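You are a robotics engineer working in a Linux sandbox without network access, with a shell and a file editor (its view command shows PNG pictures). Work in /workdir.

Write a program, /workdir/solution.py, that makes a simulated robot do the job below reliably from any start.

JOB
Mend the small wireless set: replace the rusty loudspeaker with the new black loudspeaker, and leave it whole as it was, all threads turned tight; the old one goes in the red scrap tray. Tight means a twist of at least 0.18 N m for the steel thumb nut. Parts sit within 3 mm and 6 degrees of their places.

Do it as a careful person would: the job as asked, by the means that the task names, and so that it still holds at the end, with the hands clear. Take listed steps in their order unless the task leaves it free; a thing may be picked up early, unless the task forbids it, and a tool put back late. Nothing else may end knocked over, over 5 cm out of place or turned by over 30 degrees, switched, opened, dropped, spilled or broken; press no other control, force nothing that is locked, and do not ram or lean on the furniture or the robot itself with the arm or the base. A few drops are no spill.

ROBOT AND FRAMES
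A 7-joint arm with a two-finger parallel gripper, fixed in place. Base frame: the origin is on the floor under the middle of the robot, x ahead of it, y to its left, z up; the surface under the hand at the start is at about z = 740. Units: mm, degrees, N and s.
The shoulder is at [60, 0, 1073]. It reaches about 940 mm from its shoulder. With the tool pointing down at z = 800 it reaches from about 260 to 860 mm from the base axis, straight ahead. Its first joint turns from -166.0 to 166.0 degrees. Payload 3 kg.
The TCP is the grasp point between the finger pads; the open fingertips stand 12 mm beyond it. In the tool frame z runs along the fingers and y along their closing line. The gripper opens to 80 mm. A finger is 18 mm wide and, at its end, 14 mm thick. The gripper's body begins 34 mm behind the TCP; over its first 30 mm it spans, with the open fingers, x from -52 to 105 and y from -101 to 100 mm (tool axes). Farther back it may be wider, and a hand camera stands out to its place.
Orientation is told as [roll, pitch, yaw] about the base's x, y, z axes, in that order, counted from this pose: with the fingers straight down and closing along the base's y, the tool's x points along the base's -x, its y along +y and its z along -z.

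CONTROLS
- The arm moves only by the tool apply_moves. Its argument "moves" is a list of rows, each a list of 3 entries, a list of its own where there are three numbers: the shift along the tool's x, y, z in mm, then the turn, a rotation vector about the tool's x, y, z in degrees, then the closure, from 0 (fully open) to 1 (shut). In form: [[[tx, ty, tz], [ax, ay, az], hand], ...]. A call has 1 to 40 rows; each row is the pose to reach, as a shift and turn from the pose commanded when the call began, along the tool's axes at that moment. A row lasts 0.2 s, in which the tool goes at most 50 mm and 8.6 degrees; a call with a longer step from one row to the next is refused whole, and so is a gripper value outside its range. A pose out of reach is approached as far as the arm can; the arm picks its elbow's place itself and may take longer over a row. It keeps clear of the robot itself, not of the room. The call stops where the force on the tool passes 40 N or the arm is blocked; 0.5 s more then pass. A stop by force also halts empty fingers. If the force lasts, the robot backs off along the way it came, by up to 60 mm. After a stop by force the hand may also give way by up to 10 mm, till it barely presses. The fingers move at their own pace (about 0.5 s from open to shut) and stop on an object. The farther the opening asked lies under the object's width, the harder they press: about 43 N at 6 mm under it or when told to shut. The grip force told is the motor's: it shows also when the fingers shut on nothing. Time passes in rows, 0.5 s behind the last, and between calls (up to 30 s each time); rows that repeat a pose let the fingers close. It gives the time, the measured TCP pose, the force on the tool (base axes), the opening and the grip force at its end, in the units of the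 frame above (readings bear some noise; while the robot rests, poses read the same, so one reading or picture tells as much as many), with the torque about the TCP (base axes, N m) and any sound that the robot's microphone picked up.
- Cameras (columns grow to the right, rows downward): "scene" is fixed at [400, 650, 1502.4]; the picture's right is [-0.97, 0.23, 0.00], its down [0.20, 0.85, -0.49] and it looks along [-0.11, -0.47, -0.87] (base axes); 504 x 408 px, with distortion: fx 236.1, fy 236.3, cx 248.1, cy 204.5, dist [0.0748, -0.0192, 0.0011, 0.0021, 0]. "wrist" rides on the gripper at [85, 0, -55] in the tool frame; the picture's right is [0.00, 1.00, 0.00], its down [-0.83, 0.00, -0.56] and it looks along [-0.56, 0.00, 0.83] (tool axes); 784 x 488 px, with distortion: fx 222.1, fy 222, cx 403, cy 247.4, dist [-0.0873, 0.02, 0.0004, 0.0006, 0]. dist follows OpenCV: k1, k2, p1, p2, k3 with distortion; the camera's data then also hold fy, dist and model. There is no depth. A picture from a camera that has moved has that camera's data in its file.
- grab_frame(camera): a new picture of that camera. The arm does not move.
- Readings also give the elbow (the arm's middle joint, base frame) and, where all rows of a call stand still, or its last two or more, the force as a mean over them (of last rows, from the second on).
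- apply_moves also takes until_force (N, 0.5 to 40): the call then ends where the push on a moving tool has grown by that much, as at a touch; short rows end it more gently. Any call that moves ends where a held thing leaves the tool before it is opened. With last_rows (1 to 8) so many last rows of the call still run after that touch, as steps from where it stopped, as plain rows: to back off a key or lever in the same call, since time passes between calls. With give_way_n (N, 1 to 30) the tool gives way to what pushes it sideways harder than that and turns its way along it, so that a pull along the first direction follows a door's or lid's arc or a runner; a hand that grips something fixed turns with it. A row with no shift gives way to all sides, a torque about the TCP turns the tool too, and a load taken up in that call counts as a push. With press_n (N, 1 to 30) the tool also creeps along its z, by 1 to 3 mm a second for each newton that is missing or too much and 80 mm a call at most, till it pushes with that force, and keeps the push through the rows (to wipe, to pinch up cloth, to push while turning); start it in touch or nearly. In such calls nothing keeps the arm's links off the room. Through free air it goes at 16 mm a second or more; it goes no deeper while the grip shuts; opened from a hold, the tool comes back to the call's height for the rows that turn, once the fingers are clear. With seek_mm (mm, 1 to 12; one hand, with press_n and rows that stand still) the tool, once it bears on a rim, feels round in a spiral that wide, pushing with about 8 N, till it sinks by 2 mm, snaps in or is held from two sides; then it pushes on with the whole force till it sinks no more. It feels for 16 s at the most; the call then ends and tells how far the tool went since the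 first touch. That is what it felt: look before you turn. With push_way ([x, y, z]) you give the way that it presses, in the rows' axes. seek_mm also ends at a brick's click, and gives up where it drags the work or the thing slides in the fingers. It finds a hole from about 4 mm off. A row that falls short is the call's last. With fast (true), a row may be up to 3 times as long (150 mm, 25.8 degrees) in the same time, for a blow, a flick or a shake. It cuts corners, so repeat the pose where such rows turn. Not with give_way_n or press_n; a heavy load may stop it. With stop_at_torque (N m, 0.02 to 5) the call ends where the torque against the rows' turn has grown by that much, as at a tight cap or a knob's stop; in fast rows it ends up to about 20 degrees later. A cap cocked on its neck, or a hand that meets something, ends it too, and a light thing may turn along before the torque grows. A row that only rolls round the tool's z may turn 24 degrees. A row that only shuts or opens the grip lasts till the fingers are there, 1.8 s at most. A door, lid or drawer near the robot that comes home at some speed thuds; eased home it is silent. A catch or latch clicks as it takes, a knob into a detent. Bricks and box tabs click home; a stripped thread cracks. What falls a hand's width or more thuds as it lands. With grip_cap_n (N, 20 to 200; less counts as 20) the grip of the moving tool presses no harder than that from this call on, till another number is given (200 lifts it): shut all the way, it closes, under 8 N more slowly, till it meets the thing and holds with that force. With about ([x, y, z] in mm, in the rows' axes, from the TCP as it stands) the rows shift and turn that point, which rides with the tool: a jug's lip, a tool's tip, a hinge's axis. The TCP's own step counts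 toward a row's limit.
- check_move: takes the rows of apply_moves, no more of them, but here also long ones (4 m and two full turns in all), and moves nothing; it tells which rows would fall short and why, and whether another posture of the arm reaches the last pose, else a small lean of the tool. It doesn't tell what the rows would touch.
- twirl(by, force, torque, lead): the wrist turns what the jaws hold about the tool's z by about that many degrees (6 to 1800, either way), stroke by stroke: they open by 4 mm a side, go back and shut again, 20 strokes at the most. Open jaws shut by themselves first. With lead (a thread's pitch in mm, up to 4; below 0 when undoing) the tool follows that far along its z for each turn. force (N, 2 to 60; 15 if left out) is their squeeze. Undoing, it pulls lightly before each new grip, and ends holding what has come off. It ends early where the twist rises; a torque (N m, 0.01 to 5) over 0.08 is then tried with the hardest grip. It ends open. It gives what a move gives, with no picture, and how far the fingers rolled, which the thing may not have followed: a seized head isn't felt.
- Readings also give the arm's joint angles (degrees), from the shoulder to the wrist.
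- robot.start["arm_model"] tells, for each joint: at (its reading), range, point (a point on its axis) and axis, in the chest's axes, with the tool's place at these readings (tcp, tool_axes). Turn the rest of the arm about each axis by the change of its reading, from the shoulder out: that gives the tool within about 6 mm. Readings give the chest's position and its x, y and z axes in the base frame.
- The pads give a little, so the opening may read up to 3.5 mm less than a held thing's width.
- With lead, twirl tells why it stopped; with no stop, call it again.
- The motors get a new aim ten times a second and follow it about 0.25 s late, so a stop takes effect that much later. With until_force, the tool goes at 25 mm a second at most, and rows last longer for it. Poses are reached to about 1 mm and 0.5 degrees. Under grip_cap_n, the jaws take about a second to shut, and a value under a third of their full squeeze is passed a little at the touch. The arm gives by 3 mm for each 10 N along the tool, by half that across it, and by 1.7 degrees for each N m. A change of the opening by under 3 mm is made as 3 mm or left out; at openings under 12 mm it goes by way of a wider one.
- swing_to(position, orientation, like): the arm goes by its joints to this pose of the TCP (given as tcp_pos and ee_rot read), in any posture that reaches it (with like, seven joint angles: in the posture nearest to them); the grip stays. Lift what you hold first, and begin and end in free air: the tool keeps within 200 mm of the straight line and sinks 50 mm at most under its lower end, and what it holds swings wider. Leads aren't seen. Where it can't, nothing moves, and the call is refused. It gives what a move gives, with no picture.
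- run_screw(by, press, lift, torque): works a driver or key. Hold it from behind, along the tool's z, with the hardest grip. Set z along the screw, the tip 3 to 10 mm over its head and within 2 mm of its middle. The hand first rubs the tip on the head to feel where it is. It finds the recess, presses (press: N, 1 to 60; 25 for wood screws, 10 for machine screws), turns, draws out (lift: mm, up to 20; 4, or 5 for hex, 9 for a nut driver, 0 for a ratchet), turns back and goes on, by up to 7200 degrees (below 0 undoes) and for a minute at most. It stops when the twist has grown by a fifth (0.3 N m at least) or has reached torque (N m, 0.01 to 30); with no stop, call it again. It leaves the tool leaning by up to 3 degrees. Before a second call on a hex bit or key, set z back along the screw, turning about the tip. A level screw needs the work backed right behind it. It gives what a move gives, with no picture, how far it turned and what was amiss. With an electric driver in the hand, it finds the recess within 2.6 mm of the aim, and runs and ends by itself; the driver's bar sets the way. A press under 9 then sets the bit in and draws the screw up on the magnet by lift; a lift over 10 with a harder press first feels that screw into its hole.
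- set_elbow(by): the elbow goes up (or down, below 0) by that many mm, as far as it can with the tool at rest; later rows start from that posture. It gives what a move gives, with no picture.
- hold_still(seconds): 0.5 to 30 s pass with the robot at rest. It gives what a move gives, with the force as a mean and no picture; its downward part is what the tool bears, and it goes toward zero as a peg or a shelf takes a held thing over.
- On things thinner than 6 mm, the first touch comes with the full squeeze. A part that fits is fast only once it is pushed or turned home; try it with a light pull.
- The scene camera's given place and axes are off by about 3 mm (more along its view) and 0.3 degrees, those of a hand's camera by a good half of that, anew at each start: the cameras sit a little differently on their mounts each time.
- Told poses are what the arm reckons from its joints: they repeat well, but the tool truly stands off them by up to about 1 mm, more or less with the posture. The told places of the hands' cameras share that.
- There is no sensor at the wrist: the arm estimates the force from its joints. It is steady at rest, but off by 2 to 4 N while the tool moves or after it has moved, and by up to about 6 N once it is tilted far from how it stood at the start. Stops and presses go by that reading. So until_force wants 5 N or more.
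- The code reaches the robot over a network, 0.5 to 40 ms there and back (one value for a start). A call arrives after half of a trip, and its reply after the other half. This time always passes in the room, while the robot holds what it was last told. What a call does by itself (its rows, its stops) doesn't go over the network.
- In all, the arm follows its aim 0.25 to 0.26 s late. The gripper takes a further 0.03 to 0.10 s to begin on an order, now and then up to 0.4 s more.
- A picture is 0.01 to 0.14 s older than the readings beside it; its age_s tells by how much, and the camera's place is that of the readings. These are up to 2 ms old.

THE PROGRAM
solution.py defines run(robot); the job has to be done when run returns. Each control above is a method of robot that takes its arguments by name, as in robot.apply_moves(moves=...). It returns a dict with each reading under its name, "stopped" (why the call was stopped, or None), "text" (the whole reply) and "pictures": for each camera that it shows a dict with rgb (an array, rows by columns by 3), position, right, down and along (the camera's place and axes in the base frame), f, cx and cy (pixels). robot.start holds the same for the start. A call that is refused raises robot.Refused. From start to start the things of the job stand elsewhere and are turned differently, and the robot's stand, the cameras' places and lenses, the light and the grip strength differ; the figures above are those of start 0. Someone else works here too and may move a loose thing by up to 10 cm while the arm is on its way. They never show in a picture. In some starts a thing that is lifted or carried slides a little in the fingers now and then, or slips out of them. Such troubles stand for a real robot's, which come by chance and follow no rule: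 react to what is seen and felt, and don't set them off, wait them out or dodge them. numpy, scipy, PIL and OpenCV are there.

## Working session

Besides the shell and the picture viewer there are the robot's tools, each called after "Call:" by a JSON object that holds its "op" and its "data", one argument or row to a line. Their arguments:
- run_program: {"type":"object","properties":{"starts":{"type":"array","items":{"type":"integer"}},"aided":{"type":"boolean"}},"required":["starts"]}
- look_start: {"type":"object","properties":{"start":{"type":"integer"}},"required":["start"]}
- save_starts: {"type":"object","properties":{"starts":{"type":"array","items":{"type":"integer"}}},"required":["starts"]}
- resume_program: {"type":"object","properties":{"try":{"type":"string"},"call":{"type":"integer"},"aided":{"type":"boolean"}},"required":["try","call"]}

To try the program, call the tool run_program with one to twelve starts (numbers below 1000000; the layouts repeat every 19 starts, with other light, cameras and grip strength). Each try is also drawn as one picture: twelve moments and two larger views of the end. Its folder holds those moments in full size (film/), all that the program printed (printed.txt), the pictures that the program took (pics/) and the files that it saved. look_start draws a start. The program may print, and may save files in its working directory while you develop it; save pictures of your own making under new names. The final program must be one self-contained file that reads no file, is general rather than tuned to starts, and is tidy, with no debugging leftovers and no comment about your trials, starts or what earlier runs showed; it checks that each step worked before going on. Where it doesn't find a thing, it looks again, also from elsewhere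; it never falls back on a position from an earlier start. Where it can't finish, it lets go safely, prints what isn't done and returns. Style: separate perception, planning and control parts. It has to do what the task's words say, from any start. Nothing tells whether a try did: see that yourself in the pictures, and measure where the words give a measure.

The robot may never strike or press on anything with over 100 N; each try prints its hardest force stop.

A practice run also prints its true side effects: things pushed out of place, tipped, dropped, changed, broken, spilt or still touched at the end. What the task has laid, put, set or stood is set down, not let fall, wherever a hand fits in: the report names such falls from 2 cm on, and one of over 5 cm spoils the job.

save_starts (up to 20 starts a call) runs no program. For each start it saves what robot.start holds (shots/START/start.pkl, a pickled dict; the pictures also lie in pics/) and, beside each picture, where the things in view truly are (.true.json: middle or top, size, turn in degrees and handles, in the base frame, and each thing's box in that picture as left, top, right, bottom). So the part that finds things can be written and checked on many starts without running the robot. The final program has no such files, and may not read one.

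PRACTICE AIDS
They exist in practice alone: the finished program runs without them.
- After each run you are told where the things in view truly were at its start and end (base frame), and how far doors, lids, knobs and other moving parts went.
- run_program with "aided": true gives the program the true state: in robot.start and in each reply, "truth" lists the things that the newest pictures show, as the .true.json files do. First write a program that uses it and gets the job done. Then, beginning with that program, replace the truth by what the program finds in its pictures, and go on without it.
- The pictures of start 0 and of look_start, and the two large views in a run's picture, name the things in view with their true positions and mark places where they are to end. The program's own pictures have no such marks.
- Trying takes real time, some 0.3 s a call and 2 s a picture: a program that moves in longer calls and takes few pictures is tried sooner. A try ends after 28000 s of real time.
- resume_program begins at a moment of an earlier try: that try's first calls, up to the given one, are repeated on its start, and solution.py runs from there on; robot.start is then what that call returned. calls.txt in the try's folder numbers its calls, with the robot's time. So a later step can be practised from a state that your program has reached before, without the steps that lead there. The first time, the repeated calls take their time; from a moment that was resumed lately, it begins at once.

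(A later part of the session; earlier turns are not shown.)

```bash
cd /workdir && cat src/c_vision.py
```

```text
# =============================================================================
# Perception
# =============================================================================

class Lens:
    """A pinhole camera with OpenCV's distortion."""

    def __init__(self, picture):
        self.focus = np.array([picture["f"], picture.get("fy", picture["f"])], float)
        self.centre = np.array([picture["cx"], picture["cy"]], float)
        self.distortion = np.array(picture.get("dist", np.zeros(5)), float)
        self.size = np.array(picture["rgb"].shape[1::-1])

    def project(self, points):
        """Pixels of points in the camera's frame; those behind it land far outside."""
        flat = points[..., :2] / np.maximum(points[..., 2:], 1e-3)
        x, y = np.moveaxis(np.clip(flat, -4, 4), -1, 0)
        k1, k2, p1, p2, k3 = self.distortion
        square = x * x + y * y
        scale = 1 + square * (k1 + square * (k2 + square * k3))
        bent = np.stack([x * scale + 2 * p1 * x * y + p2 * (square + 2 * x * x),
                         y * scale + 2 * p2 * x * y + p1 * (square + 2 * y * y)], axis=-1)
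        return np.where(points[..., 2:] > 1, bent * self.focus + self.centre, -1e4)

    def rays(self, pixels):
        flat = cv2.undistortPoints(((pixels - self.centre) / self.focus).reshape(-1, 1, 2), np.eye(3), self.distortion)
        return np.concatenate([flat, np.ones_like(flat[..., :1])], axis=-1).reshape(*pixels.shape[:-1], 3)

    def shows(self, pixels, border=4):
        return np.all((pixels > border) & (pixels < self.size - 1 - border), axis=-1)


def camera_pose(picture):
    pose = np.eye(4)
    axes = np.array([picture["right"], picture["down"], picture["along"]], float).T
    pose[:3, :3] = Rotation.from_matrix(axes).as_matrix()
    pose[:3, 3] = picture["position"]
    return pose


class View:
    """One picture, the camera's pose and the things known to stand in its way."""

    def __init__(self, picture, camera, tool=None, blockers=()):
        self.image = np.asarray(picture["rgb"], np.float32)
        self.lens = Lens(picture)
        self.camera = camera
        self.tool = tool
        self.blockers = list(blockers)      # (shape, pose) pairs

    @property
    def eye(self):
        return self.camera[:3, 3]

    def project(self, points):
        return self.lens.project(carry(inverse(self.camera), points))

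    def sample(self, pixels):
        pixels = pixels.astype(np.float32)
        return cv2.remap(self.image, pixels[..., 0], pixels[..., 1], cv2.INTER_LINEAR,
                         borderMode=cv2.BORDER_REPLICATE)

    def shows(self, points):
        """Whether each point lies in the picture and beside the hand's outline."""
        pixels = self.project(points)
        column, row = np.moveaxis(np.clip(pixels, 0, self.lens.size - 1).astype(int) // 4, -1, 0)
        return self.lens.shows(pixels) & self._clear[row, column]

    @cached_property
    def _clear(self):
        pixels = np.stack(np.meshgrid(*(np.arange(2, size + 4, 4.0) for size in self.lens.size)), axis=-1)
        far = carry(self.camera, self.lens.rays(pixels).reshape(-1, 3) * 300)
        hidden = self._hidden(far, self.blockers, 2.0).reshape(pixels.shape[:2])
        return cv2.dilate(hidden.astype(np.uint8), np.ones((3, 3))) == 0

    def _hidden(self, points, things, grow):
        hidden = np.zeros(len(points), bool)
        for shape, pose in things:
            local = inverse(pose)
            hidden |= shape.hides(carry(local, self.eye), carry(local, points), grow)
        return hidden

    def sees(self, points, others=(), grow=1.2):
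        """Whether each point lies in the picture with nothing in front of it."""
        seen = self.lens.shows(self.project(points))
        seen[seen] = ~self._hidden(points[seen], (*self.blockers, *others), grow)
        return seen


class Trace:
    """A shape's edge points in one view, paired with the picture's nearest edges."""

    def __init__(self, view, shape, pose, reach, others):
        rows = shape.outline(carry(inverse(pose), view.eye))
        seen = view.sees(carry(pose, rows[:, :3]), others)
        self.shown = rows[seen, 9].sum() / max(rows[:, 9].sum(), 1.0)
        rows = rows[seen]
        self.points = rows[:, :3]
        pixels = view.project(carry(pose, self.points))
        ahead = view.project(carry(pose, self.points + rows[:, 3:6] * 0.2)) - pixels
        brighter = view.project(carry(pose, self.points + rows[:, 6:9] * 0.2)) - pixels
        self.weight = np.minimum(np.linalg.norm(ahead, axis=1) / 0.2 * rows[:, 9], 6.0)
        along = unit(ahead)
        self.normals = along[:, ::-1] * (1, -1)
        self.found = pixels
        self.contrast = np.zeros(len(rows))
        if len(rows):
            self._match(view, pixels, along, np.sign((brighter * self.normals).sum(axis=1)), reach)

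    def _match(self, view, pixels, along, polarity, reach):
        steps = np.arange(-reach - 1.5, reach + 1.6, 0.5)
        across = pixels[:, None] + self.normals[:, None] * steps[:, None]
        profile = np.mean([view.sample(across + along[:, None] * k) for k in (-2, -1, 0, 1, 2)], axis=0)
        slope = (profile[:, 3:] + profile[:, 2:-1] - profile[:, 1:-2] - profile[:, :-3]) / 2
        steps = steps[:-3] + 0.75
        steep = np.linalg.norm(slope, axis=2) * (slope.sum(axis=2) * polarity[:, None] >= 0)
        before, middle, after = steep[:, :-2], steep[:, 1:-1], steep[:, 2:]
        level = np.linalg.norm(profile[:, 2:-3], axis=2) + 30
        contrast = middle / level * ((middle >= before) & (middle > after))
        best = np.argmax(np.sqrt(contrast) * np.exp(-0.5 * (steps[1:-1] / reach) ** 2), axis=1)
        pick = np.arange(len(pixels)), best
        bend = np.minimum(before[pick] - 2 * middle[pick] + after[pick], -1e-6)
        offset = steps[1:-1][best] + np.clip(0.25 * (before[pick] - after[pick]) / bend, -0.25, 0.25)
        self.found = pixels + self.normals * offset[:, None]
        self.contrast = contrast[pick]

    @property
    def trust(self):
        return ramp(self.contrast, 0.012, 0.052)

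    def misses(self, lens, to_camera):
        """Pixels by which each edge point misses its edge in the picture."""
        return ((lens.project(carry(to_camera, self.points)) - self.found) * self.normals).sum(axis=1)


def align(views, shape, place, spread, others=(), reaches=(6, 4, 2.5, 1.5, 1.5), start=None):
    """Fit parameters so that the shape's edges meet those in the pictures.

    `place(parameters, view)` gives the shape's pose.  `spread` is how far each
    parameter may be from zero (0 fixes it).  Returns the parameters, the share of
    the visible outline that was found, and the share of the outline that is visible.
    """
    spread = np.asarray(spread, float)
    free = np.flatnonzero(spread)
    values = np.zeros(len(spread)) if start is None else np.array(start, float)
    for reach in reaches:
        traces = [Trace(view, shape, place(values, view), reach, others) for view in views]
        weight = np.concatenate([trace.weight for trace in traces])
        trust = np.concatenate([trace.trust for trace in traces])

        def misses(parameters):
            return np.concatenate([trace.misses(view.lens, inverse(view.camera) @ place(parameters, view))
                                   for trace, view in zip(traces, views)])

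        if weight.sum() < 10:
            return values, 0.0, 0.0
        miss = misses(values)
        slopes = np.array([(misses(values + 0.01 * np.eye(len(values))[k]) - miss) / 0.01 for k in free]).T
        step = np.zeros(len(free))
        for _ in range(4):
            rest = miss + slopes @ step
            pull = 0.4 * weight * trust / (1 + (rest / (0.3 * reach)) ** 2)
            step = -np.linalg.solve(slopes.T * pull @ slopes + np.diag(spread[free] ** -2),
                                    slopes.T @ (pull * miss) + values[free] / spread[free] ** 2)
        values[free] += step
    support = weight * trust * np.exp(-0.5 * ((miss + slopes @ step) / 0.7) ** 2)
    return values, float(support.sum() / weight.sum()), max(trace.shown for trace in traces)


class Palette:
    """Colour classes, judged against the colour of the bench."""

    def __init__(self, bench_colours):
        self.bench = np.median(self.chroma(bench_colours), axis=0)

    @staticmethod
    def chroma(colours):
        logs = np.log(colours + 8.0)
        return logs[..., ::2] - logs[..., 1:2]

    def likeness(self, name, colours):
        red, blue = np.moveaxis(self.chroma(colours) - self.bench, -1, 0)
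        return {"grey": lambda: ramp(blue, 0.10, 0.19) * ramp(blue, 0.7, 0.55) * ramp(red, -0.4, -0.32) * ramp(red, 0.15, 0.05),
                "red": lambda: ramp(red, 0.4, 0.65) * ramp(blue, -0.15, 0.0),
                "rust": lambda: ramp(red, 0.1, 0.3),
                "blue": lambda: ramp(blue, 0.5, 0.7),
                "green": lambda: ramp(red, -0.2, -0.3) * ramp(blue, 0.36, 0.28),
                "bench": lambda: ramp(blue, 0.21, 0.16) * ramp(red, -0.2, -0.14) * ramp(red, 0.28, 0.2)}[name]()

    def agreement(self, views, shape, pose, others):
        """How well the shape's coloured spots are met, from 0 to 1."""
        marks = []
        points = np.array([point for _, point in shape.spots])
        for view in views:
            seen = view.sees(carry(pose, points), others) & ~shape.hides(carry(inverse(pose), view.eye), points, -0.5)
            pixels = view.project(carry(pose, points))[:, None] + np.array(grid((-1, 0, 1), (-1, 0, 1), 0))[:, :2]
            colours = view.sample(pixels).mean(axis=1)
            marks += [self.likeness(name, colours[k]) for k, (name, _) in enumerate(shape.spots) if seen[k]]
        return float(np.mean(marks)) if marks else 0.5


class Sighting:
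    """A pose found for a thing, and a rating from 0 to 1 of how well the pictures bear it out."""

    def __init__(self, pose, rating):
        self.pose, self.rating = pose, rating


def best_of(sightings):
    return max(sightings, key=lambda sighting: sighting.rating, default=Sighting(None, 0.0))


class Finder:
    """Looks for one shape in some views."""

    LEVEL_STEP = 8.0
    ARM_ERROR = np.array([0, 0, 0.4, 0.08, 0.08, 0])      # by how much the arm may misjudge height and tilt

    def __init__(self, views, shape, palette=None, others=()):
        self.views, self.shape, self.palette, self.others = views, shape, palette, others

    def refine(self, pose, spread=None, pivot=None, reaches=(6, 4, 2.5, 1.5, 1.5)):
        """Fit the pose; unless told otherwise the thing may slide and turn on its level."""
        if spread is None:
            spread = (10, 10, 0, 0, 0, 10 if self.shape.symmetry or tilt_of(pose) % 179 > 5 else 0)
        pivot = frame(pose[:3, 3]) if pivot is None else pivot
        twist, support, shown = align(self.views, self.shape, lambda values, _: moved(pose, values, pivot),
                                      np.maximum(spread, self.ARM_ERROR), self.others, reaches)
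        pose = moved(pose, twist * (np.asarray(spread) > 0), pivot)
        rating = support * ramp(shown, 0.0, 0.3)
        if self.shape.spots and self.palette:
            rating *= 0.3 + 0.7 * ramp(self.palette.agreement(self.views, self.shape, pose, self.others), 0.1, 0.7)
        return Sighting(pose, float(rating))

    def askew(self, pose):
        """Fit the pose of a thing that need not lie level."""
        spread = (10, 10, 10, 8, 8, 10 if self.shape.symmetry else 0)
        return self.refine(pose, spread, reaches=(12, 9, 6, 4, 2.5, 1.5, 1.5))

    def search(self, pose, radius, turn=0.0):
        """The best sightings, first the best, within `radius` and `turn` of the pose."""
        cell = float(np.clip(self.shape.extent / 55, 1.0, 2.5))
        step = min(np.degrees(2.5 * cell / self.shape.extent) * (3 if self.shape.extent < 60 else 1), 15)
        count = int(np.ceil(turn / step))
        poses = [turned(pose, angle) for angle in np.linspace(-turn, turn, 2 * count + 1)]
        guesses = [pose] + [guess for view in self.views for guess in self._sweep(view, poses, radius, cell)]
        return sorted((self.refine(guess) for guess in guesses), key=lambda sighting: -sighting.rating)

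    def _sweep(self, view, poses, radius, cell, count=4):
        """Slide each pose over its level and return the places where edges and colours agree best."""
        centre = poses[0][:3, 3] * (1, 1, 0)
        reach, size = int(radius / cell), int(self.shape.extent / cell) + 12
        axis = np.arange(-reach - size, reach + size + 1) * cell
        ground = np.stack([*np.meshgrid(axis, axis), np.zeros((len(axis), len(axis)))], axis=-1) + centre
        layer = lru_cache(maxsize=None)(lambda level, kind: self._layer(view, ground + UP * level, kind))
        scores = np.zeros((len(poses), 2 * reach + 1, 2 * reach + 1), np.float32)
        for score, pose in zip(scores, poses):
            for kind, points, values in self._features(view, pose):
                levels = np.round(points[:, 2] / self.LEVEL_STEP) * self.LEVEL_STEP
                rays = points - view.eye
                flat = points + rays * ((levels - points[:, 2]) / rays[:, 2])[:, None]
                cells = np.clip(np.round((flat - centre)[:, :2] / cell).astype(int) + size, 0, 2 * size)
                for level in np.unique(levels):
                    mine = levels == level
                    template = np.zeros((2 * size + 1, 2 * size + 1, values.shape[1]), np.float32)
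                    np.add.at(template, (cells[mine, 1], cells[mine, 0]), values[mine])
                    score += cv2.matchTemplate(layer(level, kind), template, cv2.TM_CCORR)
        best, which = scores.max(axis=0), scores.argmax(axis=0)
        guesses = []
        for _ in range(count):
            row, column = np.unravel_index(best.argmax(), best.shape)
            guesses.append(shifted(poses[which[row, column]], ((column - reach) * cell, (row - reach) * cell, 0)))
            cv2.circle(best, (int(column), int(row)), 4, -9.0, -1)
        return guesses

    def _features(self, view, pose):
        """What a sweep compares: edge directions, edge signs and colours, each with its weight."""
        eye = carry(inverse(pose), view.eye)
        rows = self.shape.outline(eye)
        points = carry(pose, rows[:, :3])
        rays = points - view.eye
        tangent, brighter = (rows[:, k:k + 3] @ pose[:3, :3].T for k in (3, 6))
        tangent, brighter = ((way - rays * way[:, 2:] / rays[:, 2:])[:, :2] for way in (tangent, brighter))
        weight = np.minimum(np.linalg.norm(tangent, axis=1), 1) * rows[:, 9]
        x, y = unit(tangent).T
        sign = np.sign(y * brighter[:, 0] - x * brighter[:, 1])
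        values = np.c_[(y * y - x * x) * (sign == 0), -2 * x * y * (sign == 0), y * sign, -x * sign]
        yield "edges", points, values * (weight / weight.sum())[:, None]
        if self.shape.spots and self.palette:
            spots = [(name, point) for name, point in self.shape.spots]
< truncated lines 291-292 >
...     seen = ~self.shape.hides(eye, points, -0.5)
            for colour in {name for name, _ in spots}:
                mine = seen & [name == colour for name, _ in spots]
                yield colour, carry(pose, points[mine]), np.full((mine.sum(), 1), 0.5 / max(seen.sum(), 1))

    def _layer(self, view, points, kind):
        """The picture laid out on a level plane, as edge directions or as likeness to a colour."""
        colours = cv2.GaussianBlur(view.sample(view.project(points)), (0, 0), 0.8)
        shown = view.shows(points).astype(np.float32)
        if kind != "edges":
            return (self.palette.likeness(kind, colours) * shown).astype(np.float32)
        logs = np.log(colours + 15)
        x, y = (cv2.Sobel(logs, cv2.CV_32F, k, 1 - k) / 8 for k in (1, 0))
        parts = [(x * x - y * y).mean(axis=2), (2 * x * y).mean(axis=2), x.mean(axis=2), y.mean(axis=2),
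                 (x * x + y * y).mean(axis=2)]
        first, second, along_x, along_y, energy = (cv2.GaussianBlur(part, (0, 0), 0.8) for part in parts)
        energy = energy + 0.035 ** 2
        return np.dstack([first / energy, second / energy, along_x / np.sqrt(energy),
                          along_y / np.sqrt(energy)]) * shown[..., None]


class WristCamera:
    """Turns the robot's replies into views and knows where the camera really sits on the hand."""

    def __init__(self, start):
        told = camera_pose(start["pictures"]["wrist"])
        self.told_mount = inverse(tool_frame(start["tcp_pos"], *start["ee_rot"][::-1])) @ told
        self.mount = self.told_mount

    def view(self, picture, finger_width):
        tool = camera_pose(picture) @ inverse(self.told_mount)
        return View(picture, tool @ self.mount, tool, [(hand_shape(round(finger_width)), tool)])

    def calibrate(self, views, shape, pose):
        """Correct the mount from views of one thing at rest; returns the thing's sighting."""
        pivot = frame(pose[:3, 3])

        def place(values, view):
            return moved(moved(pose, values[:6], pivot), values[6:], view.camera)

        spread = (10, 10, 0.3, 0.02, 0.02, 5, 3, 3, 4, 0.3, 0.3, 0.3)
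        values, support, _ = align(views, shape, place, spread, reaches=(8, 6, 4, 2.5, 1.5, 1.5))
        self.mount = self.mount @ inverse(motion(values[6:]))
        for view in views:
            view.camera = view.tool @ self.mount
        return Sighting(moved(pose, values[:6], pivot), support)


def read_label(view, pose):
    """A loudspeaker's pose, turned as the two lines of writing on its label run; the upper line is the longer."""
    x, y = np.meshgrid(*[np.arange(-18, 18.01, 0.25)] * 2)
    if not view.sees(carry(pose, around(13, 48))).all():
        return Sighting(pose, 0.0)
    grey = view.sample(view.project(carry(pose, np.dstack([x, y, np.full_like(x, 48)])))).mean(axis=2)
    grey = cv2.GaussianBlur(grey, (0, 0), 2)
    paper = cv2.morphologyEx(grey, cv2.MORPH_CLOSE, cv2.getStructuringElement(cv2.MORPH_ELLIPSE, (27, 27)))
    ink = ((1 - grey / (paper + 1)) * ramp(np.hypot(x, y), 16, 15)).astype(np.float32)
    lines = sum(np.exp(-0.5 * ((y - row) / 1.4) ** 2) * ramp(np.abs(x), half + 1.5, half - 1.5)
                for row, half in ((4, 12.5), (-5, 7.5)))[8:-8, 8:-8].astype(np.float32)

    def match(angle):
        upright = cv2.warpAffine(ink, cv2.getRotationMatrix2D((72, 72), float(angle), 1), ink.shape)
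        return cv2.matchTemplate(upright, lines, cv2.TM_CCOEFF_NORMED).max()

    rough = max(range(0, 360, 4), key=match)
    angle = max(rough + np.arange(-4, 4.1, 0.5), key=match)
    return Sighting(pose @ frame(yaw=angle), float(match(angle)))


class BenchMap:
    """Where the bench is bare, and where unknown things stand on it."""

    CELL = 5.0
    AXIS = np.arange(-1000, 1000, CELL)

    def __init__(self, views, palette, known):
        self.points = np.stack(np.broadcast_arrays(*np.meshgrid(self.AXIS, self.AXIS), TABLE), axis=-1)
        seen, plain, tan = (np.zeros(self.points.shape[:2]) for _ in range(3))
        for view in views:
            near = view.shows(self.points) & (np.linalg.norm(self.points - view.eye, axis=-1) < 800)
            near[near] = view.sees(self.points[near], known, grow=10)
            colours = cv2.GaussianBlur(view.sample(view.project(self.points)), (0, 0), 0.7)
            bench = palette.likeness("bench", colours)
            seen += near
            tan += near * (bench > 0.5)
            plain += near * (bench + palette.likeness("green", colours) > 0.5)
        footprints = np.zeros(seen.shape, bool)
        for shape, pose in known:
            footprints |= self.footprint(shape, pose, 14)
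        on_top = self._behind_front_edge(np.where(seen > 0, 2 * plain / np.maximum(seen, 1) - 1, 0))
        kernel = np.ones((2, 2), np.uint8)
        taken = (seen > 0) & (plain <= 0.5 * seen) & ~footprints
        taken = cv2.morphologyEx(taken.astype(np.uint8), cv2.MORPH_OPEN, kernel) > 0
        cluttered = taken & (cv2.erode(on_top.astype(np.uint8), np.ones((7, 7))) > 0)
        aloof = cv2.distanceTransform((~cluttered).astype(np.uint8), cv2.DIST_L2, 5) * self.CELL > 27
        self.bare = on_top & ~taken & aloof & (footprints | (seen > 0))
        self.mat = self.bare & (tan <= 0.5 * seen) & ~footprints
        self.clutter = np.vstack([self.points[cluttered][::2] + UP * height for height in (15, 45, 75, 105)])

    def _behind_front_edge(self, plainness):
        """The side of the straight line, next to the robot, where floor gives way to bench."""
        near = (plainness != 0) & (np.linalg.norm(self.points[..., :2], axis=-1) < 800)
        points, marks = self.points[near], plainness[near]
        edges = np.arange(100, 700, self.CELL)
        best = (-np.inf, 0, 0)
        for angle in np.arange(-90, 90, 0.5):
            sums = np.histogram(points @ direction(angle), bins=edges, weights=marks)[0]
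            steps = np.convolve(sums, [1] * 6 + [-1] * 6, "same")
            best = max(best, (steps.max(), angle, edges[steps.argmax()]))
        _, self.facing, self.front = best
        return self.points @ direction(self.facing) > self.front + self.CELL

    def holds(self, pose):
        """Whether the pose is over the bench."""
        return pose[:3, 3] @ direction(self.facing) > self.front - 10

    def footprint(self, shape, pose, margin=0.0):
        mask = np.zeros(self.points.shape[:2], np.uint8)
        corners = (carry(pose, shape.corners)[:, :2] - self.AXIS[0]) / self.CELL
        hull = cv2.convexHull(np.round(corners).astype(np.int32))
        cv2.fillConvexPoly(mask, hull, 1)
        cv2.polylines(mask, [hull], True, 1, max(1, round(2 * margin / self.CELL)))
        return mask > 0


class Tracker:
    """Brings the scene up to date from views."""

    SURE, LIKELY = 0.62, 0.45       # ratings at which a sighting is taken at once, or for want of a better one
    LEGIBLE = 0.8

    def __init__(self, scene):
        self.scene = scene
        self.palette = None

    def finder(self, views, part):
        scene = self.scene
        held = scene.held
        if held not in (None, part):
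            for view in views:
                view.blockers[1:] = [(held.shape, view.tool @ held.in_hand)]
        if part is scene.cabinet:
            return Finder(views, CLOSED_CABINET if scene.cover.seated else CABINET)
        return Finder(views, part.shape, self.palette, scene.things(part))

    def learn_colours(self, views):
        """Take the bench's colour from round the cabinet."""
        scene = self.scene
        border = carry(scene.cabinet.pose, [point for radius in (170, 190, 210) for point in around(radius, 0, 60)])
        self.palette = Palette(np.vstack([view.sample(view.project(border)[None])[0][view.sees(border, scene.things())]
                                          for view in views]))

    def spot_cabinet(self, view):
        """Update the cabinet's pose, if it shows; while the cover is on, its slots lead the search."""
        scene = self.scene
        known, rim = scene.cabinet.pose, self.finder([view], scene.cabinet)

        def search(radius, turn):
            if not scene.cover.seated:
                return rim.search(known, radius, turn)
            covers = self.finder([view], scene.cover).search(scene.seat_of(scene.cover), radius, turn)
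            rims = [rim.refine(cover.pose @ inverse(scene.cover.seat), (1, 1, 0, 0, 0, 0.5), reaches=(3, 2, 1.5))
                    for cover in covers]
            return [Sighting(edge.pose, (cover.rating + edge.rating) / 2) for cover, edge in zip(covers, rims)]

        def merit(sighting):
            return sighting.rating - 0.08 * (gap(sighting.pose, known) > 4)

        best = max(search(25, 3), key=merit)
        if merit(best) < 0.72:
            best = max([best] + search(140, 45), key=merit)
        if merit(best) >= self.SURE:
            scene.place_cabinet(best.pose)
        return merit(best) >= self.SURE

    def follow_cabinet(self, view):
        """Follow the small shifts that the cabinet makes when it is worked on."""
        cabinet = self.scene.cabinet
        sighting = self.finder([view], cabinet).refine(cabinet.pose, (0.5, 0.5, 0, 0, 0, 0.2), reaches=(4, 2.5, 1.5))
        if sighting.rating >= self.LIKELY:
            self.scene.place_cabinet(sighting.pose)

    def on_seat(self, part, view):
        """Whether the part shows on its seat; a nut may stand anywhere on its thread."""
        seat, finder = self.scene.seat_of(part), self.finder([view], part)
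        if part.kind == "nut":
            sighting = best_of(finder.refine(raised(seat, rise), (0.7, 0.7, 3, 0, 0, 0)) for rise in (0, 3, THREAD))
        else:
            rock = 0 if part.kind == "clamp" else 1.5
            lift, turn = (0, 0) if part.kind == "speaker" else (1.5, 1 if part.shape.symmetry else 0)
            sighting = finder.refine(seat, (1.5, 1.5, lift, rock, rock, turn))
        offset = twist_of(inverse(seat) @ sighting.pose)
        travel = THREAD if part.kind == "nut" else 0.0
        rocks = 5.5 if part.kind == "shelf" else 2.5
        if (sighting.rating < (self.SURE if part.astray else self.LIKELY) or np.hypot(*offset[:2]) > 2.7
                or not -2.5 < offset[2] < travel + 2.5 or np.linalg.norm(offset[3:]) > rocks):
            return False
        part.pose, part.seated, part.astray = sighting.pose, True, False
        return True

    def spot(self, part, view, radius=130):
        """Update a part's pose, if it shows in the view."""
        if part.seated:
            cabinet_shows = self.spot_cabinet(view)
            found = self.on_seat(part, view) or cabinet_shows
        else:
            found = part.astray and self._may_be_seated(part) and self.on_seat(part, view)
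            found = found or self._spot_loose(part, view, radius)
        if found and part.kind == "speaker":
            part.pose = self._by_label(part.pose, view)
        return found

    def _may_be_seated(self, part):
        return part.seat is not None and gap(part.pose, self.scene.seat_of(part)) < 200

    def _spot_loose(self, part, view, radius):
        finder = self.finder([view], part)
        lying = part.shape.symmetry or part.toppled
        best = best_of(sighting for sighting in finder.search(part.pose, 20, 10 if lying else 0)
                       if self._plausible(part, sighting.pose))
        if best.rating < self.SURE:
            shaded = Finder([view], part.shape, None, finder.others).refine(part.pose)     # colours fail in shadow
            best = best_of([best, shaded]) if gap(shaded.pose, part.pose) < 4 else best
        if part.astray or best.rating < self.SURE:
            best = best_of([best, *self._search_round(part, finder, radius)])
        if best.rating >= self.LIKELY:
            part.pose = best.pose
        return best.rating >= self.LIKELY

    def _search_round(self, part, finder, radius):
        """Sightings of a part in all the ways it can lie near where it was last known to be."""
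        shape = part.shape
        floors = [0.0]
        if part.astray and gap(part.pose, self.scene.cabinet.pose) < radius + 150:
            floors += {"nut": [SEATS["nut"]], "clamp": [SEATS["speaker"]], "speaker": [SEATS["speaker"] + 3],
                       "shelf": [SEATS["shelf"] + 10, STUD_TOP], "cover": [RIM_TOP, STUD_TOP]}[part.kind]
        for floor in floors:
            for tilt in shape.tilts:
                guess = frame((*part.pose[:2, 3], TABLE + floor), yaw_of(part.pose)) @ shape.resting(tilt)
                found = finder.search(guess, radius, 180 if tilt % 180 else shape.symmetry / 2)
                if part.astray and len(shape.tilts) == 1:
                    loose = best_of(finder.askew(sighting.pose) for sighting in found[:3])
                    found.append(Sighting(loose.pose, loose.rating - 0.08))
                yield from (sighting for sighting in found if self._plausible(part, sighting.pose))

    def _plausible(self, part, pose):
        """A part lies on the bench or the cabinet, and not inside something else."""
        scene = self.scene
        low = carry(pose, part.shape.corners)[:, 2].min() - TABLE
        if low < -4 or not scene.bench.holds(pose) or scene.over_cabinet(pose) != (low > 7):
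            return False
        return not any(other.shape is part.shape and np.linalg.norm(pose[:3, 3] - other.pose[:3, 3]) < 18
                       for other in scene.parts if other is not part)

    def _by_label(self, pose, view):
        sighting = read_label(view, pose)
        return sighting.pose if sighting.rating > self.LEGIBLE else pose

    def measure_held(self, view):
        """Update where the held part sits between the fingers; tells whether it has stayed as it was."""
        part = self.scene.held
        before = part.in_hand
        finder = Finder([view], part.shape, others=[(CABINET, self.scene.cabinet.pose)])
        pose = view.tool @ part.in_hand
        pads = frame(carry(view.tool, (0, 0, 6)), tool_angles(view.tool)[0])
        turn = {"cover": 8, "shelf": 0.5}.get(part.kind, 0)
        best = finder.refine(pose, (2, 0.5, 0.4, 0.3, 0.7, turn), pads)
        if best.rating < 0.75:
            starts = [moved(pose, (0, 0, -slide, 0, tip, 0), pads) for slide in (0, 4, 8) for tip in (0, -8, 8)]
            starts += [shifted(pose, pads[:3, 0] * slide) for slide in (-6, 6)]
            if part.kind == "cover":
                starts += [turned(raised(pose, -slide), angle) for slide in (0, 5) for angle in (-8, -4, 4, 8)]
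            loose = best_of(finder.refine(start, (4, 0.5, 4, 0.5, 5, turn), pads, (9, 6, 4, 2.5, 1.5, 1.5))
                            for start in starts)
            if loose.rating > best.rating + 0.06:
                best = loose
        if best.rating >= 0.35:
            pose = self._by_label(best.pose, view) if part.kind == "speaker" else best.pose
            part.in_hand = inverse(view.tool) @ pose
        return bool(np.abs(twist_of(inverse(before) @ part.in_hand)).max() < 4)
```

```bash
cd /workdir && sed -n 1,330p src/f_job.py
```

```text
# =============================================================================
# The job
# =============================================================================

class Lookout:
    """Takes the hand camera to where it can see things."""

    SURVEY_HEIGHT = TABLE + 320

    def __init__(self, robot, arm, scene):
        self.robot, self.arm, self.scene = robot, arm, scene
        self.kinematics = arm.kinematics
        self.camera = WristCamera(robot.start)
        self.tracker = Tracker(scene)

    def look(self):
        return self.camera.view(self.robot.grab_frame(camera="wrist")["pictures"]["wrist"], self.arm.width)

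    def look_from(self, position, twist=0.0, pitch=0.0):
        yaw = self.kinematics.polar(position)[1] - twist
        self.arm.travel(self.kinematics.drawn_in(tool_frame(position, yaw, pitch)))
        return self.look()

    def survey(self):
        """Find the set, calibrate the camera on it, then find the tray and the new loudspeaker and map the bench."""
        scene = self.scene
        bearings = [-20, 15, 50]
        if self.kinematics.polar(self.arm.pose[:3, 3])[1] > 15:
            bearings.reverse()
        self.arm.open(80)
        views = [self.look_from(self.kinematics.place(540, bearing, self.SURVEY_HEIGHT)) for bearing in bearings]
        cover = self._scan(views, COVER, TABLE + SEATS["cover"], 0.55)
        scene.cabinet = scene.add("cabinet", CABINET, raised(cover, -SEATS["cover"]))
        scene.cover = scene.add_seated("back cover", COVER)
        nuts = [scene.add_seated("thumb nut", NUT, side * STUD_U) for side in (-1, 1)]
        self._calibrate()
        for view in views:
            view.camera = view.tool @ self.camera.mount
        self.tracker.learn_colours(views)
        speaker = scene.add("new loudspeaker", NEW_SPEAKER, self._scan(views, NEW_SPEAKER, TABLE, Tracker.SURE))
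        scene.tray = scene.add("scrap tray", TRAY, self._scan(views, TRAY, TABLE, Tracker.LIKELY))
        scene.bench = BenchMap(views, self.tracker.palette, scene.things())
        return nuts, speaker

    def _scan(self, views, shape, height, enough):
        """Search the whole bench for a shape, adding views until it is found."""
        further = [(660, 35), (660, 0), (540, -55), (420, 0), (420, 50), (540, 85)]
        sightings = []
        while True:
            for view in views[len(sightings):]:
                ahead = self.kinematics.place(620, self.kinematics.polar(view.tool[:3, 3])[1], height)
                finder = Finder([view], shape, self.tracker.palette, self.scene.things())
                sightings.append(finder.search(frame(ahead), 380, shape.symmetry / 2)[0])
            if best_of(sightings).rating >= enough:
                return best_of(sightings).pose
            if not further:
                raise Trouble(f"the {shape.name} was not found")
            views.append(self.look_from(self.kinematics.place(*further.pop(0), self.SURVEY_HEIGHT)))

    def _calibrate(self):
        """Look at the cover's slots from all round to learn where the camera sits on the hand."""
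        scene = self.scene
        for _ in range(3):
            views = [self.look_from(carry(scene.cabinet.pose, (along, 0, height)), twist, pitch)
                     for along, height, twist, pitch in ((50, 190, 90, 0), (0, 200, 0, -15), (-50, 190, 0, 0),
                                                         (-50, 190, -90, 0), (50, 190, -180, 0), (0, 230, 0, 25))]
            pose = Finder(views[-1:], COVER).search(scene.cover.pose, 140, 30)[0].pose
            pose = self.camera.calibrate(views, COVER, pose).pose
            pose = best_of(Finder(views, COVER).refine(pose @ frame((slots * SLOT_PITCH, 0, 0)), reaches=(1.5,))
                           for slots in range(-4, 5)).pose
            sighting = self.camera.calibrate(views, COVER, pose)
            scene.place_cabinet(sighting.pose)
            if sighting.rating > 0.78:
                return
            self.camera.mount = self.camera.told_mount
        raise Trouble("the camera could not be calibrated")

    def look_into_cabinet(self):
        """A view from above in which the cabinet shows."""
        self.arm.open(80)
        for height, twist in ((200, 0), (260, -90), (320, 0), (320, 90)):
            before = self.scene.cabinet.pose
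            view = self.look_from(carry(before, UP * height), twist, 15)
            if self.tracker.spot_cabinet(view) and gap(before, self.scene.cabinet.pose) < 30:
                return view
        raise Trouble("the cabinet was not found")

    def sees_on_seat(self, part):
        """Whether the part shows on its seat from one of several near viewpoints."""
        for height, twist in ((90, 45), (130, -45), (180, 120)):
            view = self.look_from(carry(self.scene.seat_of(part), UP * height), twist, 15)
            self.tracker.spot_cabinet(view)
            if self.tracker.on_seat(part, view):
                return True
        return False

    def locate(self, part):
        """Find a part from where the hand is, or else from other viewpoints."""
        if not self.tracker.spot(part, self.look()):
            self.search(part)

    def search(self, part):
        """Look for a part from over where it was last, then from farther round."""
        self.arm.open(80)
        centre = part.pose[:3, 3] * (1, 1, 0)
        radius, bearing = self.kinematics.polar(centre)
        viewpoints = [(centre, 210, 0), (centre, 210, -150), (centre, 290, -70), (centre, 290, 70)]
        viewpoints += [(self.kinematics.place(max(radius + outward, 400), bearing + aside, 0), 260, 0)
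                       for aside in (0, -20, 20, -40, 40) for outward in (-130, 130)]
        for position, height, twist in viewpoints:
            view = self.look_from(position + UP * (TABLE + height), twist, 15)
            if part.astray:
                self.tracker.spot_cabinet(view)
            if not part.seated:
                part.pose = shifted(part.pose, (position - part.pose[:3, 3]) * (1, 1, 0))
            if self.tracker.spot(part, view, radius=0.8 * height):
                return
        raise Trouble(f"the {part.name} was not found")


class Handler:
    """Picks parts up, puts them down and works them on and off the studs."""

    NUT_TORQUE = 0.28       # N m; well over the 0.18 asked for, since the arm feels torque only roughly
    STROKE = 290.0
    PROBES = [np.zeros(3)] + [radius * direction(360 * (k + 0.5 * (radius > 2)) / count)
                              for radius, count in ((1.4, 6), (2.7, 10)) for k in range(count)]

    def __init__(self, arm, scene, lookout, planner):
        self.arm, self.scene, self.lookout, self.planner = arm, scene, lookout, planner
        self.tracker = lookout.tracker

    # ---- taking -------------------------------------------------------------

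    def _reach_for(self, part, grasp):
        """Bring the open fingers round a part; gives up if that is not where it was thought to be."""
        arm, tool, grip = self.arm, grasp.tool, grasp.grip
        in_cabinet = self.scene.over_cabinet(part.pose)
        low = max(TABLE + STUD_TOP + 26 - tool[2, 3], 30) if in_cabinet else 30
        high = TABLE + 220 - tool[2, 3] if in_cabinet else 110
        planned = part.pose
        arm.open(grip.opening)
        for hover in (self.planner.kinematics.drawn_in(raised(tool, high)), raised(tool, low)):
            arm.travel(hover)
            viewpoint = arm.aim
            self.lookout.locate(part)
            change = twist_of(inverse(planned) @ part.pose)
            if arm.aim is not viewpoint or np.linalg.norm(change[:3]) > 8 or np.linalg.norm(change[3:]) > 6:
                return False
        if part.shape.symmetry or part.kind == "speaker":
            tool = part.pose @ inverse(planned) @ tool
        else:
            tool = shifted(tool, carry(part.pose, UP * grip.height) - carry(planned, UP * grip.height))
        if gap(arm.aim, tool) > 1.5:
            arm.move(raised(tool, low))
        touched = arm.feel(raised(tool, 10), 9, step=5)
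        if not touched:
            arm.aim = arm.pose
            touched = arm.feel(tool, 9, step=3) and arm.pose[2, 3] > tool[2, 3] + 2
        if touched:
            arm.move(raised(arm.aim, tool[2, 3] + low - arm.aim[2, 3]))
        return not touched

    def grip(self, part, choose):
        """Shut the fingers on a part; `choose` plans the grasp."""
        arm = self.arm
        for _ in range(8):
            grasp = choose(part, arm.aim)
            if grasp is None:
                raise Trouble(f"the hand cannot get at the {part.name}")
            part.grip = grasp.grip
            if self._reach_for(part, grasp):
                if arm.shut(part.grip.width):
                    return
                arm.open(part.grip.opening)
                arm.move(raised(arm.aim, 90))
                part.astray = not part.seated
        raise Trouble(f"the {part.name} could not be gripped")

    def take(self, part, choose):
        """Grip a part, free it from the cabinet if it is in there, and lift it."""
        arm = self.arm
        self.grip(part, choose)
        seated, pose = part.seated, part.pose
        if seated and part.kind == "nut":
            pose = self._unscrew(part)
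        gripped = arm.aim
        part.in_hand = inverse(arm.pose) @ pose
        part.in_hand = shifted(part.in_hand, (0, -carry(part.in_hand, UP * 0.8 * part.grip.height)[1], 0))
        part.seated = part.astray = False
        if seated and part.kind == "clamp":
            self._level_hand(part)
        rise = TABLE + STUD_TOP + 12 - lowest(part.shape, arm.pose @ part.in_hand)
        if not self.scene.over_cabinet(pose):
            arm.move(raised(arm.aim, 25))
        elif arm.feel(raised(arm.aim, max(rise, 10)), 14, step=5):
            arm.move(gripped)
            self.let_go()
            raise Trouble(f"the {part.name} does not come free")
        self.tracker.measure_held(self.lookout.look())

    def _level_hand(self, clamp):
        """Raise a clamp on its stud while the hand, which had to tip into the cabinet, comes level."""
        arm = self.arm
        level, pivot = clamp_grip(clamp.pose, tool_angles(arm.aim)[0])
        swing = twist_of(inverse(frame(pivot)) @ level @ inverse(arm.aim) @ frame(pivot))
        clamp.in_hand = inverse(level) @ raised(clamp.pose, -4)
        arm.follow([raised(moved(arm.aim, swing * share, frame(pivot)), (CLAMP_BITE + 11) * share)
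                    for share in (1 / 3, 2 / 3, 1)])

    # ---- putting down -------------------------------------------------------

    def lose(self, part):
        """Note that the part is no longer in the fingers."""
        pose = self.arm.pose @ part.in_hand
        part.pose = frame((*pose[:2, 3], TABLE), yaw_of(pose))
        part.in_hand, part.astray = None, True

    def let_go(self):
        """Open the fingers and draw the hand up."""
        arm, part = self.arm, self.scene.held
        self.lose(part)
        arm.open(part.grip.opening)
        over_studs = TABLE + STUD_TOP + 60 - arm.aim[2, 3] if self.scene.over_cabinet(part.pose) else 0
        arm.move(raised(arm.aim, max(over_studs, 80)))

    def lower_and_let_go(self):
        """Leave the held part on whatever is under it."""
        self.arm.feel(raised(self.arm.aim, TABLE - self.arm.aim[2, 3]), 7, step=4)
        self.let_go()

    def _carry(self, tool):
        part = self.scene.held
        self.arm.travel(tool, hanging=max(12, tool[2, 3] - lowest(part.shape, tool @ part.in_hand)))

    def _lower(self, placing):
        """Lower the held part until it touches; tells whether that was at the right height."""
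        arm, part = self.arm, self.scene.held
        tool = placing.tool(part)
        if not arm.feel(raised(tool, 7), 8, step=5):
            arm.feel(raised(tool, -5), 5, step=1.5)
        landed = arm.pose[2, 3] < tool[2, 3] + 5
        if not landed:
            arm.move(raised(tool, 60))
        return landed

    def park(self):
        """Set the held part down on bare bench, as nearly upright as the grip allows."""
        part, avoid = self.scene.held, []
        for _ in range(6):
            placing = self.planner.parking_place(part, self.arm.aim, avoid)
            if placing is None:
                break
            self._carry(raised(placing.tool(part), 45))
            if not self.tracker.measure_held(self.lookout.look()):
                continue
            if self._lower(placing):
                self.let_go()
                part.astray = not placing.upright
                return self.lookout.locate(part)
            avoid.append((part.shape, placing.spot))
        raise Trouble(f"no place was found for the {part.name}")

    def lay_in_tray(self):
        """Under a leaning hand the loudspeaker lands on its edge, then levels itself between the loosened fingers."""
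        arm, part, tray = self.arm, self.scene.held, self.scene.tray
        for _ in range(4):
            before = tray.pose
            placing = self.planner.place_in_tray(part, arm.aim)
            if placing is None:
                raise Trouble("the hand cannot reach into the tray")
            self._carry(raised(placing.tool(part), 85))
            view = self.lookout.look()
            steady = self.tracker.measure_held(view)
            self.tracker.spot(tray, view)
            if steady and gap(before, tray.pose) < 5 and self._lower(placing):
                if not placing.upright:
                    arm.feel(placing.spot @ placing.attitude @ inverse(part.in_hand), 15, grip_cap_n=20)
                self.let_go()
                part.pose = raised(part.pose, TRAY_FLOOR)
                return
        raise Trouble("the old loudspeaker did not get into the tray")

    # ---- fitting ------------------------------------------------------------

    def insert(self):
        """Bring the held part onto its seat and let it go."""
        arm, scene, part = self.arm, self.scene, self.scene.held
        top = STUD_TOP - SEATS[part.kind]
        for _ in range(4):
            way, before = self.planner.way_to_seat(part, arm.aim), scene.cabinet.pose
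            if way is None:
                raise Trouble(f"the hand cannot bring the {part.name} to its seat")
            turn, short = way

            def over_seat(height):
                return raised(turned(scene.seat_of(part), turn), height) @ inverse(part.in_hand)

            self._carry(over_seat(top + 60))
            view = self.lookout.look()
            steady = self.tracker.measure_held(view)
            self.tracker.spot_cabinet(view)
            if steady and gap(before, scene.cabinet.pose) < 8:
                break
        self._carry(over_seat(top + 12))
        if part.kind == "speaker":
            self._nestle(over_seat)
        elif part.kind == "nut":
            arm.feel(raised(self._thread(over_seat, top), THREAD - 3), 6, step=1.5)
        else:
            tool = self._thread(over_seat, top)
            if not arm.feel(raised(tool, short + 6), 14, step=5):
                arm.feel(raised(tool, short or -4), 7, step=1.5)
        self.let_go()

    def _nestle(self, over_seat):
        """Lower the held loudspeaker and rub it round under a light push, so that it sinks into its rim."""
        arm = self.arm
        if not arm.feel(over_seat(16), 9, step=5):
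            self.tracker.measure_held(self.lookout.look())
            arm.settle(over_seat(7))
            arm.feel(over_seat(-4), 6, step=1.5)
        height = arm.pose[2, 3] - over_seat(0)[2, 3]
        if height > 6:
            raise Trouble("something is in the way of the loudspeaker")
        pressed = over_seat(min(height - 1.5, 0))
        arm.follow([shifted(pressed, 2.8 * direction(angle)) for angle in range(0, 361, 24)] + [pressed] * 2)

    def _thread(self, over_seat, entry):
        """Feel the held part over the ends of the studs; returns the tool's pose at the seat."""
```

```bash
cd /workdir && sed -n 330,600p src/f_job.py
```

```text
        """Feel the held part over the ends of the studs; returns the tool's pose at the seat."""
        arm = self.arm
        for number, offset in enumerate(self.PROBES):
            if number % 3 == 0:
                view = self.lookout.look()
                if not self.tracker.measure_held(view):
                    break
                self.tracker.follow_cabinet(view)
            tool = shifted(over_seat(0), offset)
            arm.settle(raised(tool, entry + 3))
            arm.feel(raised(tool, entry - 6), 6, step=1.5)
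            if arm.pose[2, 3] < tool[2, 3] + entry - 2.8:
                return tool
            arm.move(raised(arm.aim, 10))
        raise Trouble(f"the {self.scene.held.name} does not go onto its seat")

    # ---- nuts ---------------------------------------------------------------

    def _rise(self, nut):
        return nut.pose[2, 3] - self.scene.seat_of(nut)[2, 3]

    def _stroke(self, nut, way, **options):
        """Turn the gripped nut as far as the wrist goes, following its thread; returns the turns made and whether it stopped."""
        angle = float(np.clip(way * self.STROKE, *self.arm.roll_room()))
        rise = self._rise(nut)
        turn, stopped = self.arm.roll(angle, rise - np.clip(rise - angle / 360, 0, THREAD), **options)
        nut.pose = raised(nut.pose, np.clip(rise - turn / 360, 0, THREAD) - rise)
        return abs(turn) / 360, stopped

    def _wind_back(self, nut, way):
        """Open the fingers, roll them back for the next stroke and centre them on the nut anew."""
        arm = self.arm
        arm.open(38)
        arm.roll(float(np.clip(-way * self.STROKE, *arm.roll_room())))
        self.tracker.spot(nut, self.lookout.look())
        target = tool_frame(carry(nut.pose, UP * nut.grip.height), tool_angles(arm.aim)[0])
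        if gap(target, arm.aim) > 8:
            raise Trouble("the cabinet has moved under the hand")
        arm.move(target)

    def _unscrew(self, nut):
        """Turn the gripped nut until a light pull lifts it; returns its pose then."""
        turns = self._loosen(nut)
        nut.grip = GRIPS["nut"]
        while turns < 2 * THREAD:
            self._grip_anew(nut)
            turns += self._stroke(nut, -1)[0]
            if turns > THREAD and self._comes_up():
                return frame(carry(self.arm.pose, UP * nut.grip.height))
        raise Trouble("a thumb nut does not come off")

    def _loosen(self, nut):
        """Twist the gripped nut until it turns lightly; returns the turns made.

        A nut that binds harder than the pads can twist still gives way slowly under a lasting twist.
        """
        turns = self._stroke(nut, -1)[0]
        for _ in range(15):
            self._grip_anew(nut)
            turned, binds = self._stroke(nut, -1, stop_at_torque=self.NUT_TORQUE)
            if not binds:
                return turns + turned
            turns = 0.0
            self._stroke(nut, -1, step=1)
        raise Trouble("a thumb nut does not come loose")

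    def _grip_anew(self, nut):
        self._wind_back(nut, -1)
        if not self.arm.shut(nut.grip.width):
            raise Trouble("a thumb nut is not between the fingers")

    def _comes_up(self):
        """Pull lightly, and twice: the first pull may end merely because a side load eases."""
        return not all(self.arm.feel(raised(self.arm.aim, 12), 6, step=1.5) for _ in range(2))

    def screw_down(self, nut):
        """Turn a nut that rests on its stud down and tight."""
        arm, grip = self.arm, TWIST
        self.grip(nut, self.planner.grasp_on_seat)
        for _ in range(20):
            _, stopped = self._stroke(nut, 1, stop_at_torque=self.NUT_TORQUE, grip_cap_n=22)
            self._wind_back(nut, 1)
            if stopped and self._tighten():
                arm.open(grip.opening)
                arm.move(raised(arm.aim, 40))
                if self.tracker.on_seat(nut, self.lookout.look()) and self._rise(nut) < THREAD / 2:
                    return
                break
            if not arm.shut(grip.width, 22):
                break
        raise Trouble("a thumb nut is not tight")

    def _tighten(self):
        """Twist the nut with the hardest grip, then feel twice that it holds the torque."""
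        arm = self.arm
        if not arm.shut(TWIST.width):
            return False
        arm.roll(30, step=6)
        for _ in range(2):
            arm.open(32)
            if not (arm.shut(TWIST.width) and arm.roll(48, step=6, stop_at_torque=self.NUT_TORQUE)[1]):
                return False
        return True


class Job:
    """The steps of the repair.  Each can be begun again from wherever a mishap has left its part."""

    ATTEMPTS = 6

    def __init__(self, robot):
        kinematics = Kinematics(robot.start)
        self.scene = Scene()
        self.arm = Arm(robot, kinematics)
        self.lookout = Lookout(robot, self.arm, self.scene)
        self.tracker = self.lookout.tracker
        self.planner = Planner(self.scene, kinematics)
        self.handler = Handler(self.arm, self.scene, self.lookout, self.planner)
        self.nuts = self.shelf = self.clamps = self.old = self.new = None

    def stages(self):
        return [("find the set, the new loudspeaker and the tray", self.survey),
                ("take off the thumb nuts and the back cover", self.open_back),
                ("take out the shelf and the clamps", self.clear_inside),
                ("lay the old loudspeaker in the scrap tray", lambda: self.persist(self.scrap, self.old)),
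                ("fit the new loudspeaker", lambda: self.persist(self.fit, self.new)),
                ("put back the clamps, the shelf and the back cover", self.refill),
                ("turn the thumb nuts tight", self.close_back),
                ("check the result", self.inspect)]

    def survey(self):
        self.nuts, self.new = self.lookout.survey()

    def open_back(self):
        for part in (*self.nuts, self.scene.cover):
            self.persist(self.put_aside, part)

    def clear_inside(self):
        """The new loudspeaker and the shelf are to sit turned as the old one and the shelf sit now."""
        scene = self.scene
        view = self.lookout.look_into_cabinet()
        self.shelf = scene.add_seated("shelf", SHELF)
        finder = self.tracker.finder([view], self.shelf)
        turn = max((0, 180), key=lambda turn: finder.askew(turned(self.shelf.pose, turn)).rating)
        self.shelf.seat, self.shelf.pose = turned(self.shelf.seat, turn), turned(self.shelf.pose, turn)
        self.persist(self.put_aside, self.shelf)
        self.clamps = [scene.add_seated("clamp", CLAMP, side * STUD_U) for side in (-1, 1)]
        self.old = scene.add_seated("old loudspeaker", OLD_SPEAKER)
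        self.tracker.spot(self.old, self.lookout.look_into_cabinet())
        self.old.seat = self.new.seat = turned(self.old.seat, yaw_of(self.old.pose) - yaw_of(scene.cabinet.pose))
        for clamp in self.clamps:
            self.persist(self.put_aside, clamp)

    def refill(self):
        for part in (*self.clamps, self.shelf, self.scene.cover):
            self.persist(self.fit, part)

    def close_back(self):
        for nut in self.nuts:
            self.persist(self.fasten, nut)

    def inspect(self):
        self.lookout.search(self.old)
        self.persist(self.scrap, self.old)
        view = self.lookout.look_into_cabinet()
        for part in (self.scene.cover, *self.nuts):
            if not (self.tracker.on_seat(part, view) or self.lookout.sees_on_seat(part)):
                raise Trouble(f"the {part.name} does not show on its seat")

    # ---- steps for one part -------------------------------------------------

    def persist(self, step, part):
        """Do a step, sorting things out and beginning again when it goes wrong."""
        for attempt in range(self.ATTEMPTS):
            try:
                if attempt:
                    self.regroup(part)
                return step(part)
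            except Trouble as trouble:
                if isinstance(trouble, Dropped) and self.scene.held:
                    self.handler.lose(part)
                if attempt == self.ATTEMPTS - 1:
                    raise

    def regroup(self, part):
        """Get the hand empty and clear, and see where the part is."""
        self.withdraw()
        if self.scene.held:
            self.handler.park()
        else:
            part.seated, part.astray = False, True
            self.lookout.search(part)

    def withdraw(self):
        """Draw the hand straight up, with what it holds."""
        arm, part = self.arm, self.scene.held
        arm.aim = arm.pose
        if part is None:
            arm.open(max(arm.width + 8, 20) if arm.width < 72 else 80)
        hanging = 30 if part is None else arm.aim[2, 3] - lowest(part.shape, arm.aim @ part.in_hand)
        rise = Arm.CLEAR + hanging - arm.aim[2, 3]
        if rise > 0:
            arm.feel(raised(arm.aim, rise), 20, step=5)

    def put_aside(self, part):
        if self.scene.over_cabinet(part.pose):
            self.handler.take(part, self.planner.any_grasp)
            self.handler.park()

    def scrap(self, part):
        scene = self.scene
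        self.lookout.search(scene.tray)
        if not scene.in_tray(part):
            self.handler.take(part, self.planner.any_grasp)
            self.handler.lay_in_tray()
            self.lookout.locate(part)
            self.lookout.locate(scene.tray)
            if not scene.in_tray(part):
                raise Trouble(f"the {part.name} does not lie in the tray")

    def fit(self, part):
        if part.seated:
            return
        for _ in range(5):
            if self.planner.grasp_for_fitting(part, self.arm.aim) is not None:
                break
            self.handler.take(part, self.planner.any_grasp)
            self.handler.park()
        self.handler.take(part, self.planner.grasp_for_fitting)
        self.handler.insert()
        self.lookout.locate(part)
        if not part.seated:
            raise Trouble(f"the {part.name} does not sit right")

    def fasten(self, nut):
        self.fit(nut)
        self.handler.screw_down(nut)

    def give_up(self):
        """Leave nothing in the fingers and the hand clear."""
        for action in (self.withdraw, self.handler.park, self.handler.lower_and_let_go, self.withdraw):
            try:
                if self.scene.held or action == self.withdraw:
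                    action()
            except Trouble:
                if self.scene.held and not self.arm.holding:
                    self.handler.lose(self.scene.held)


def run(robot):
    job = Job(robot)
    stages = job.stages()
    for number, (_, stage) in enumerate(stages):
        try:
            stage()
        except (Trouble, robot.Refused) as trouble:
            job.give_up()
            print(f"Stopped: {trouble}.  Not done: " + "; ".join(name for name, _ in stages[number:]) + ".")
            return
    print("The set is mended.")
```

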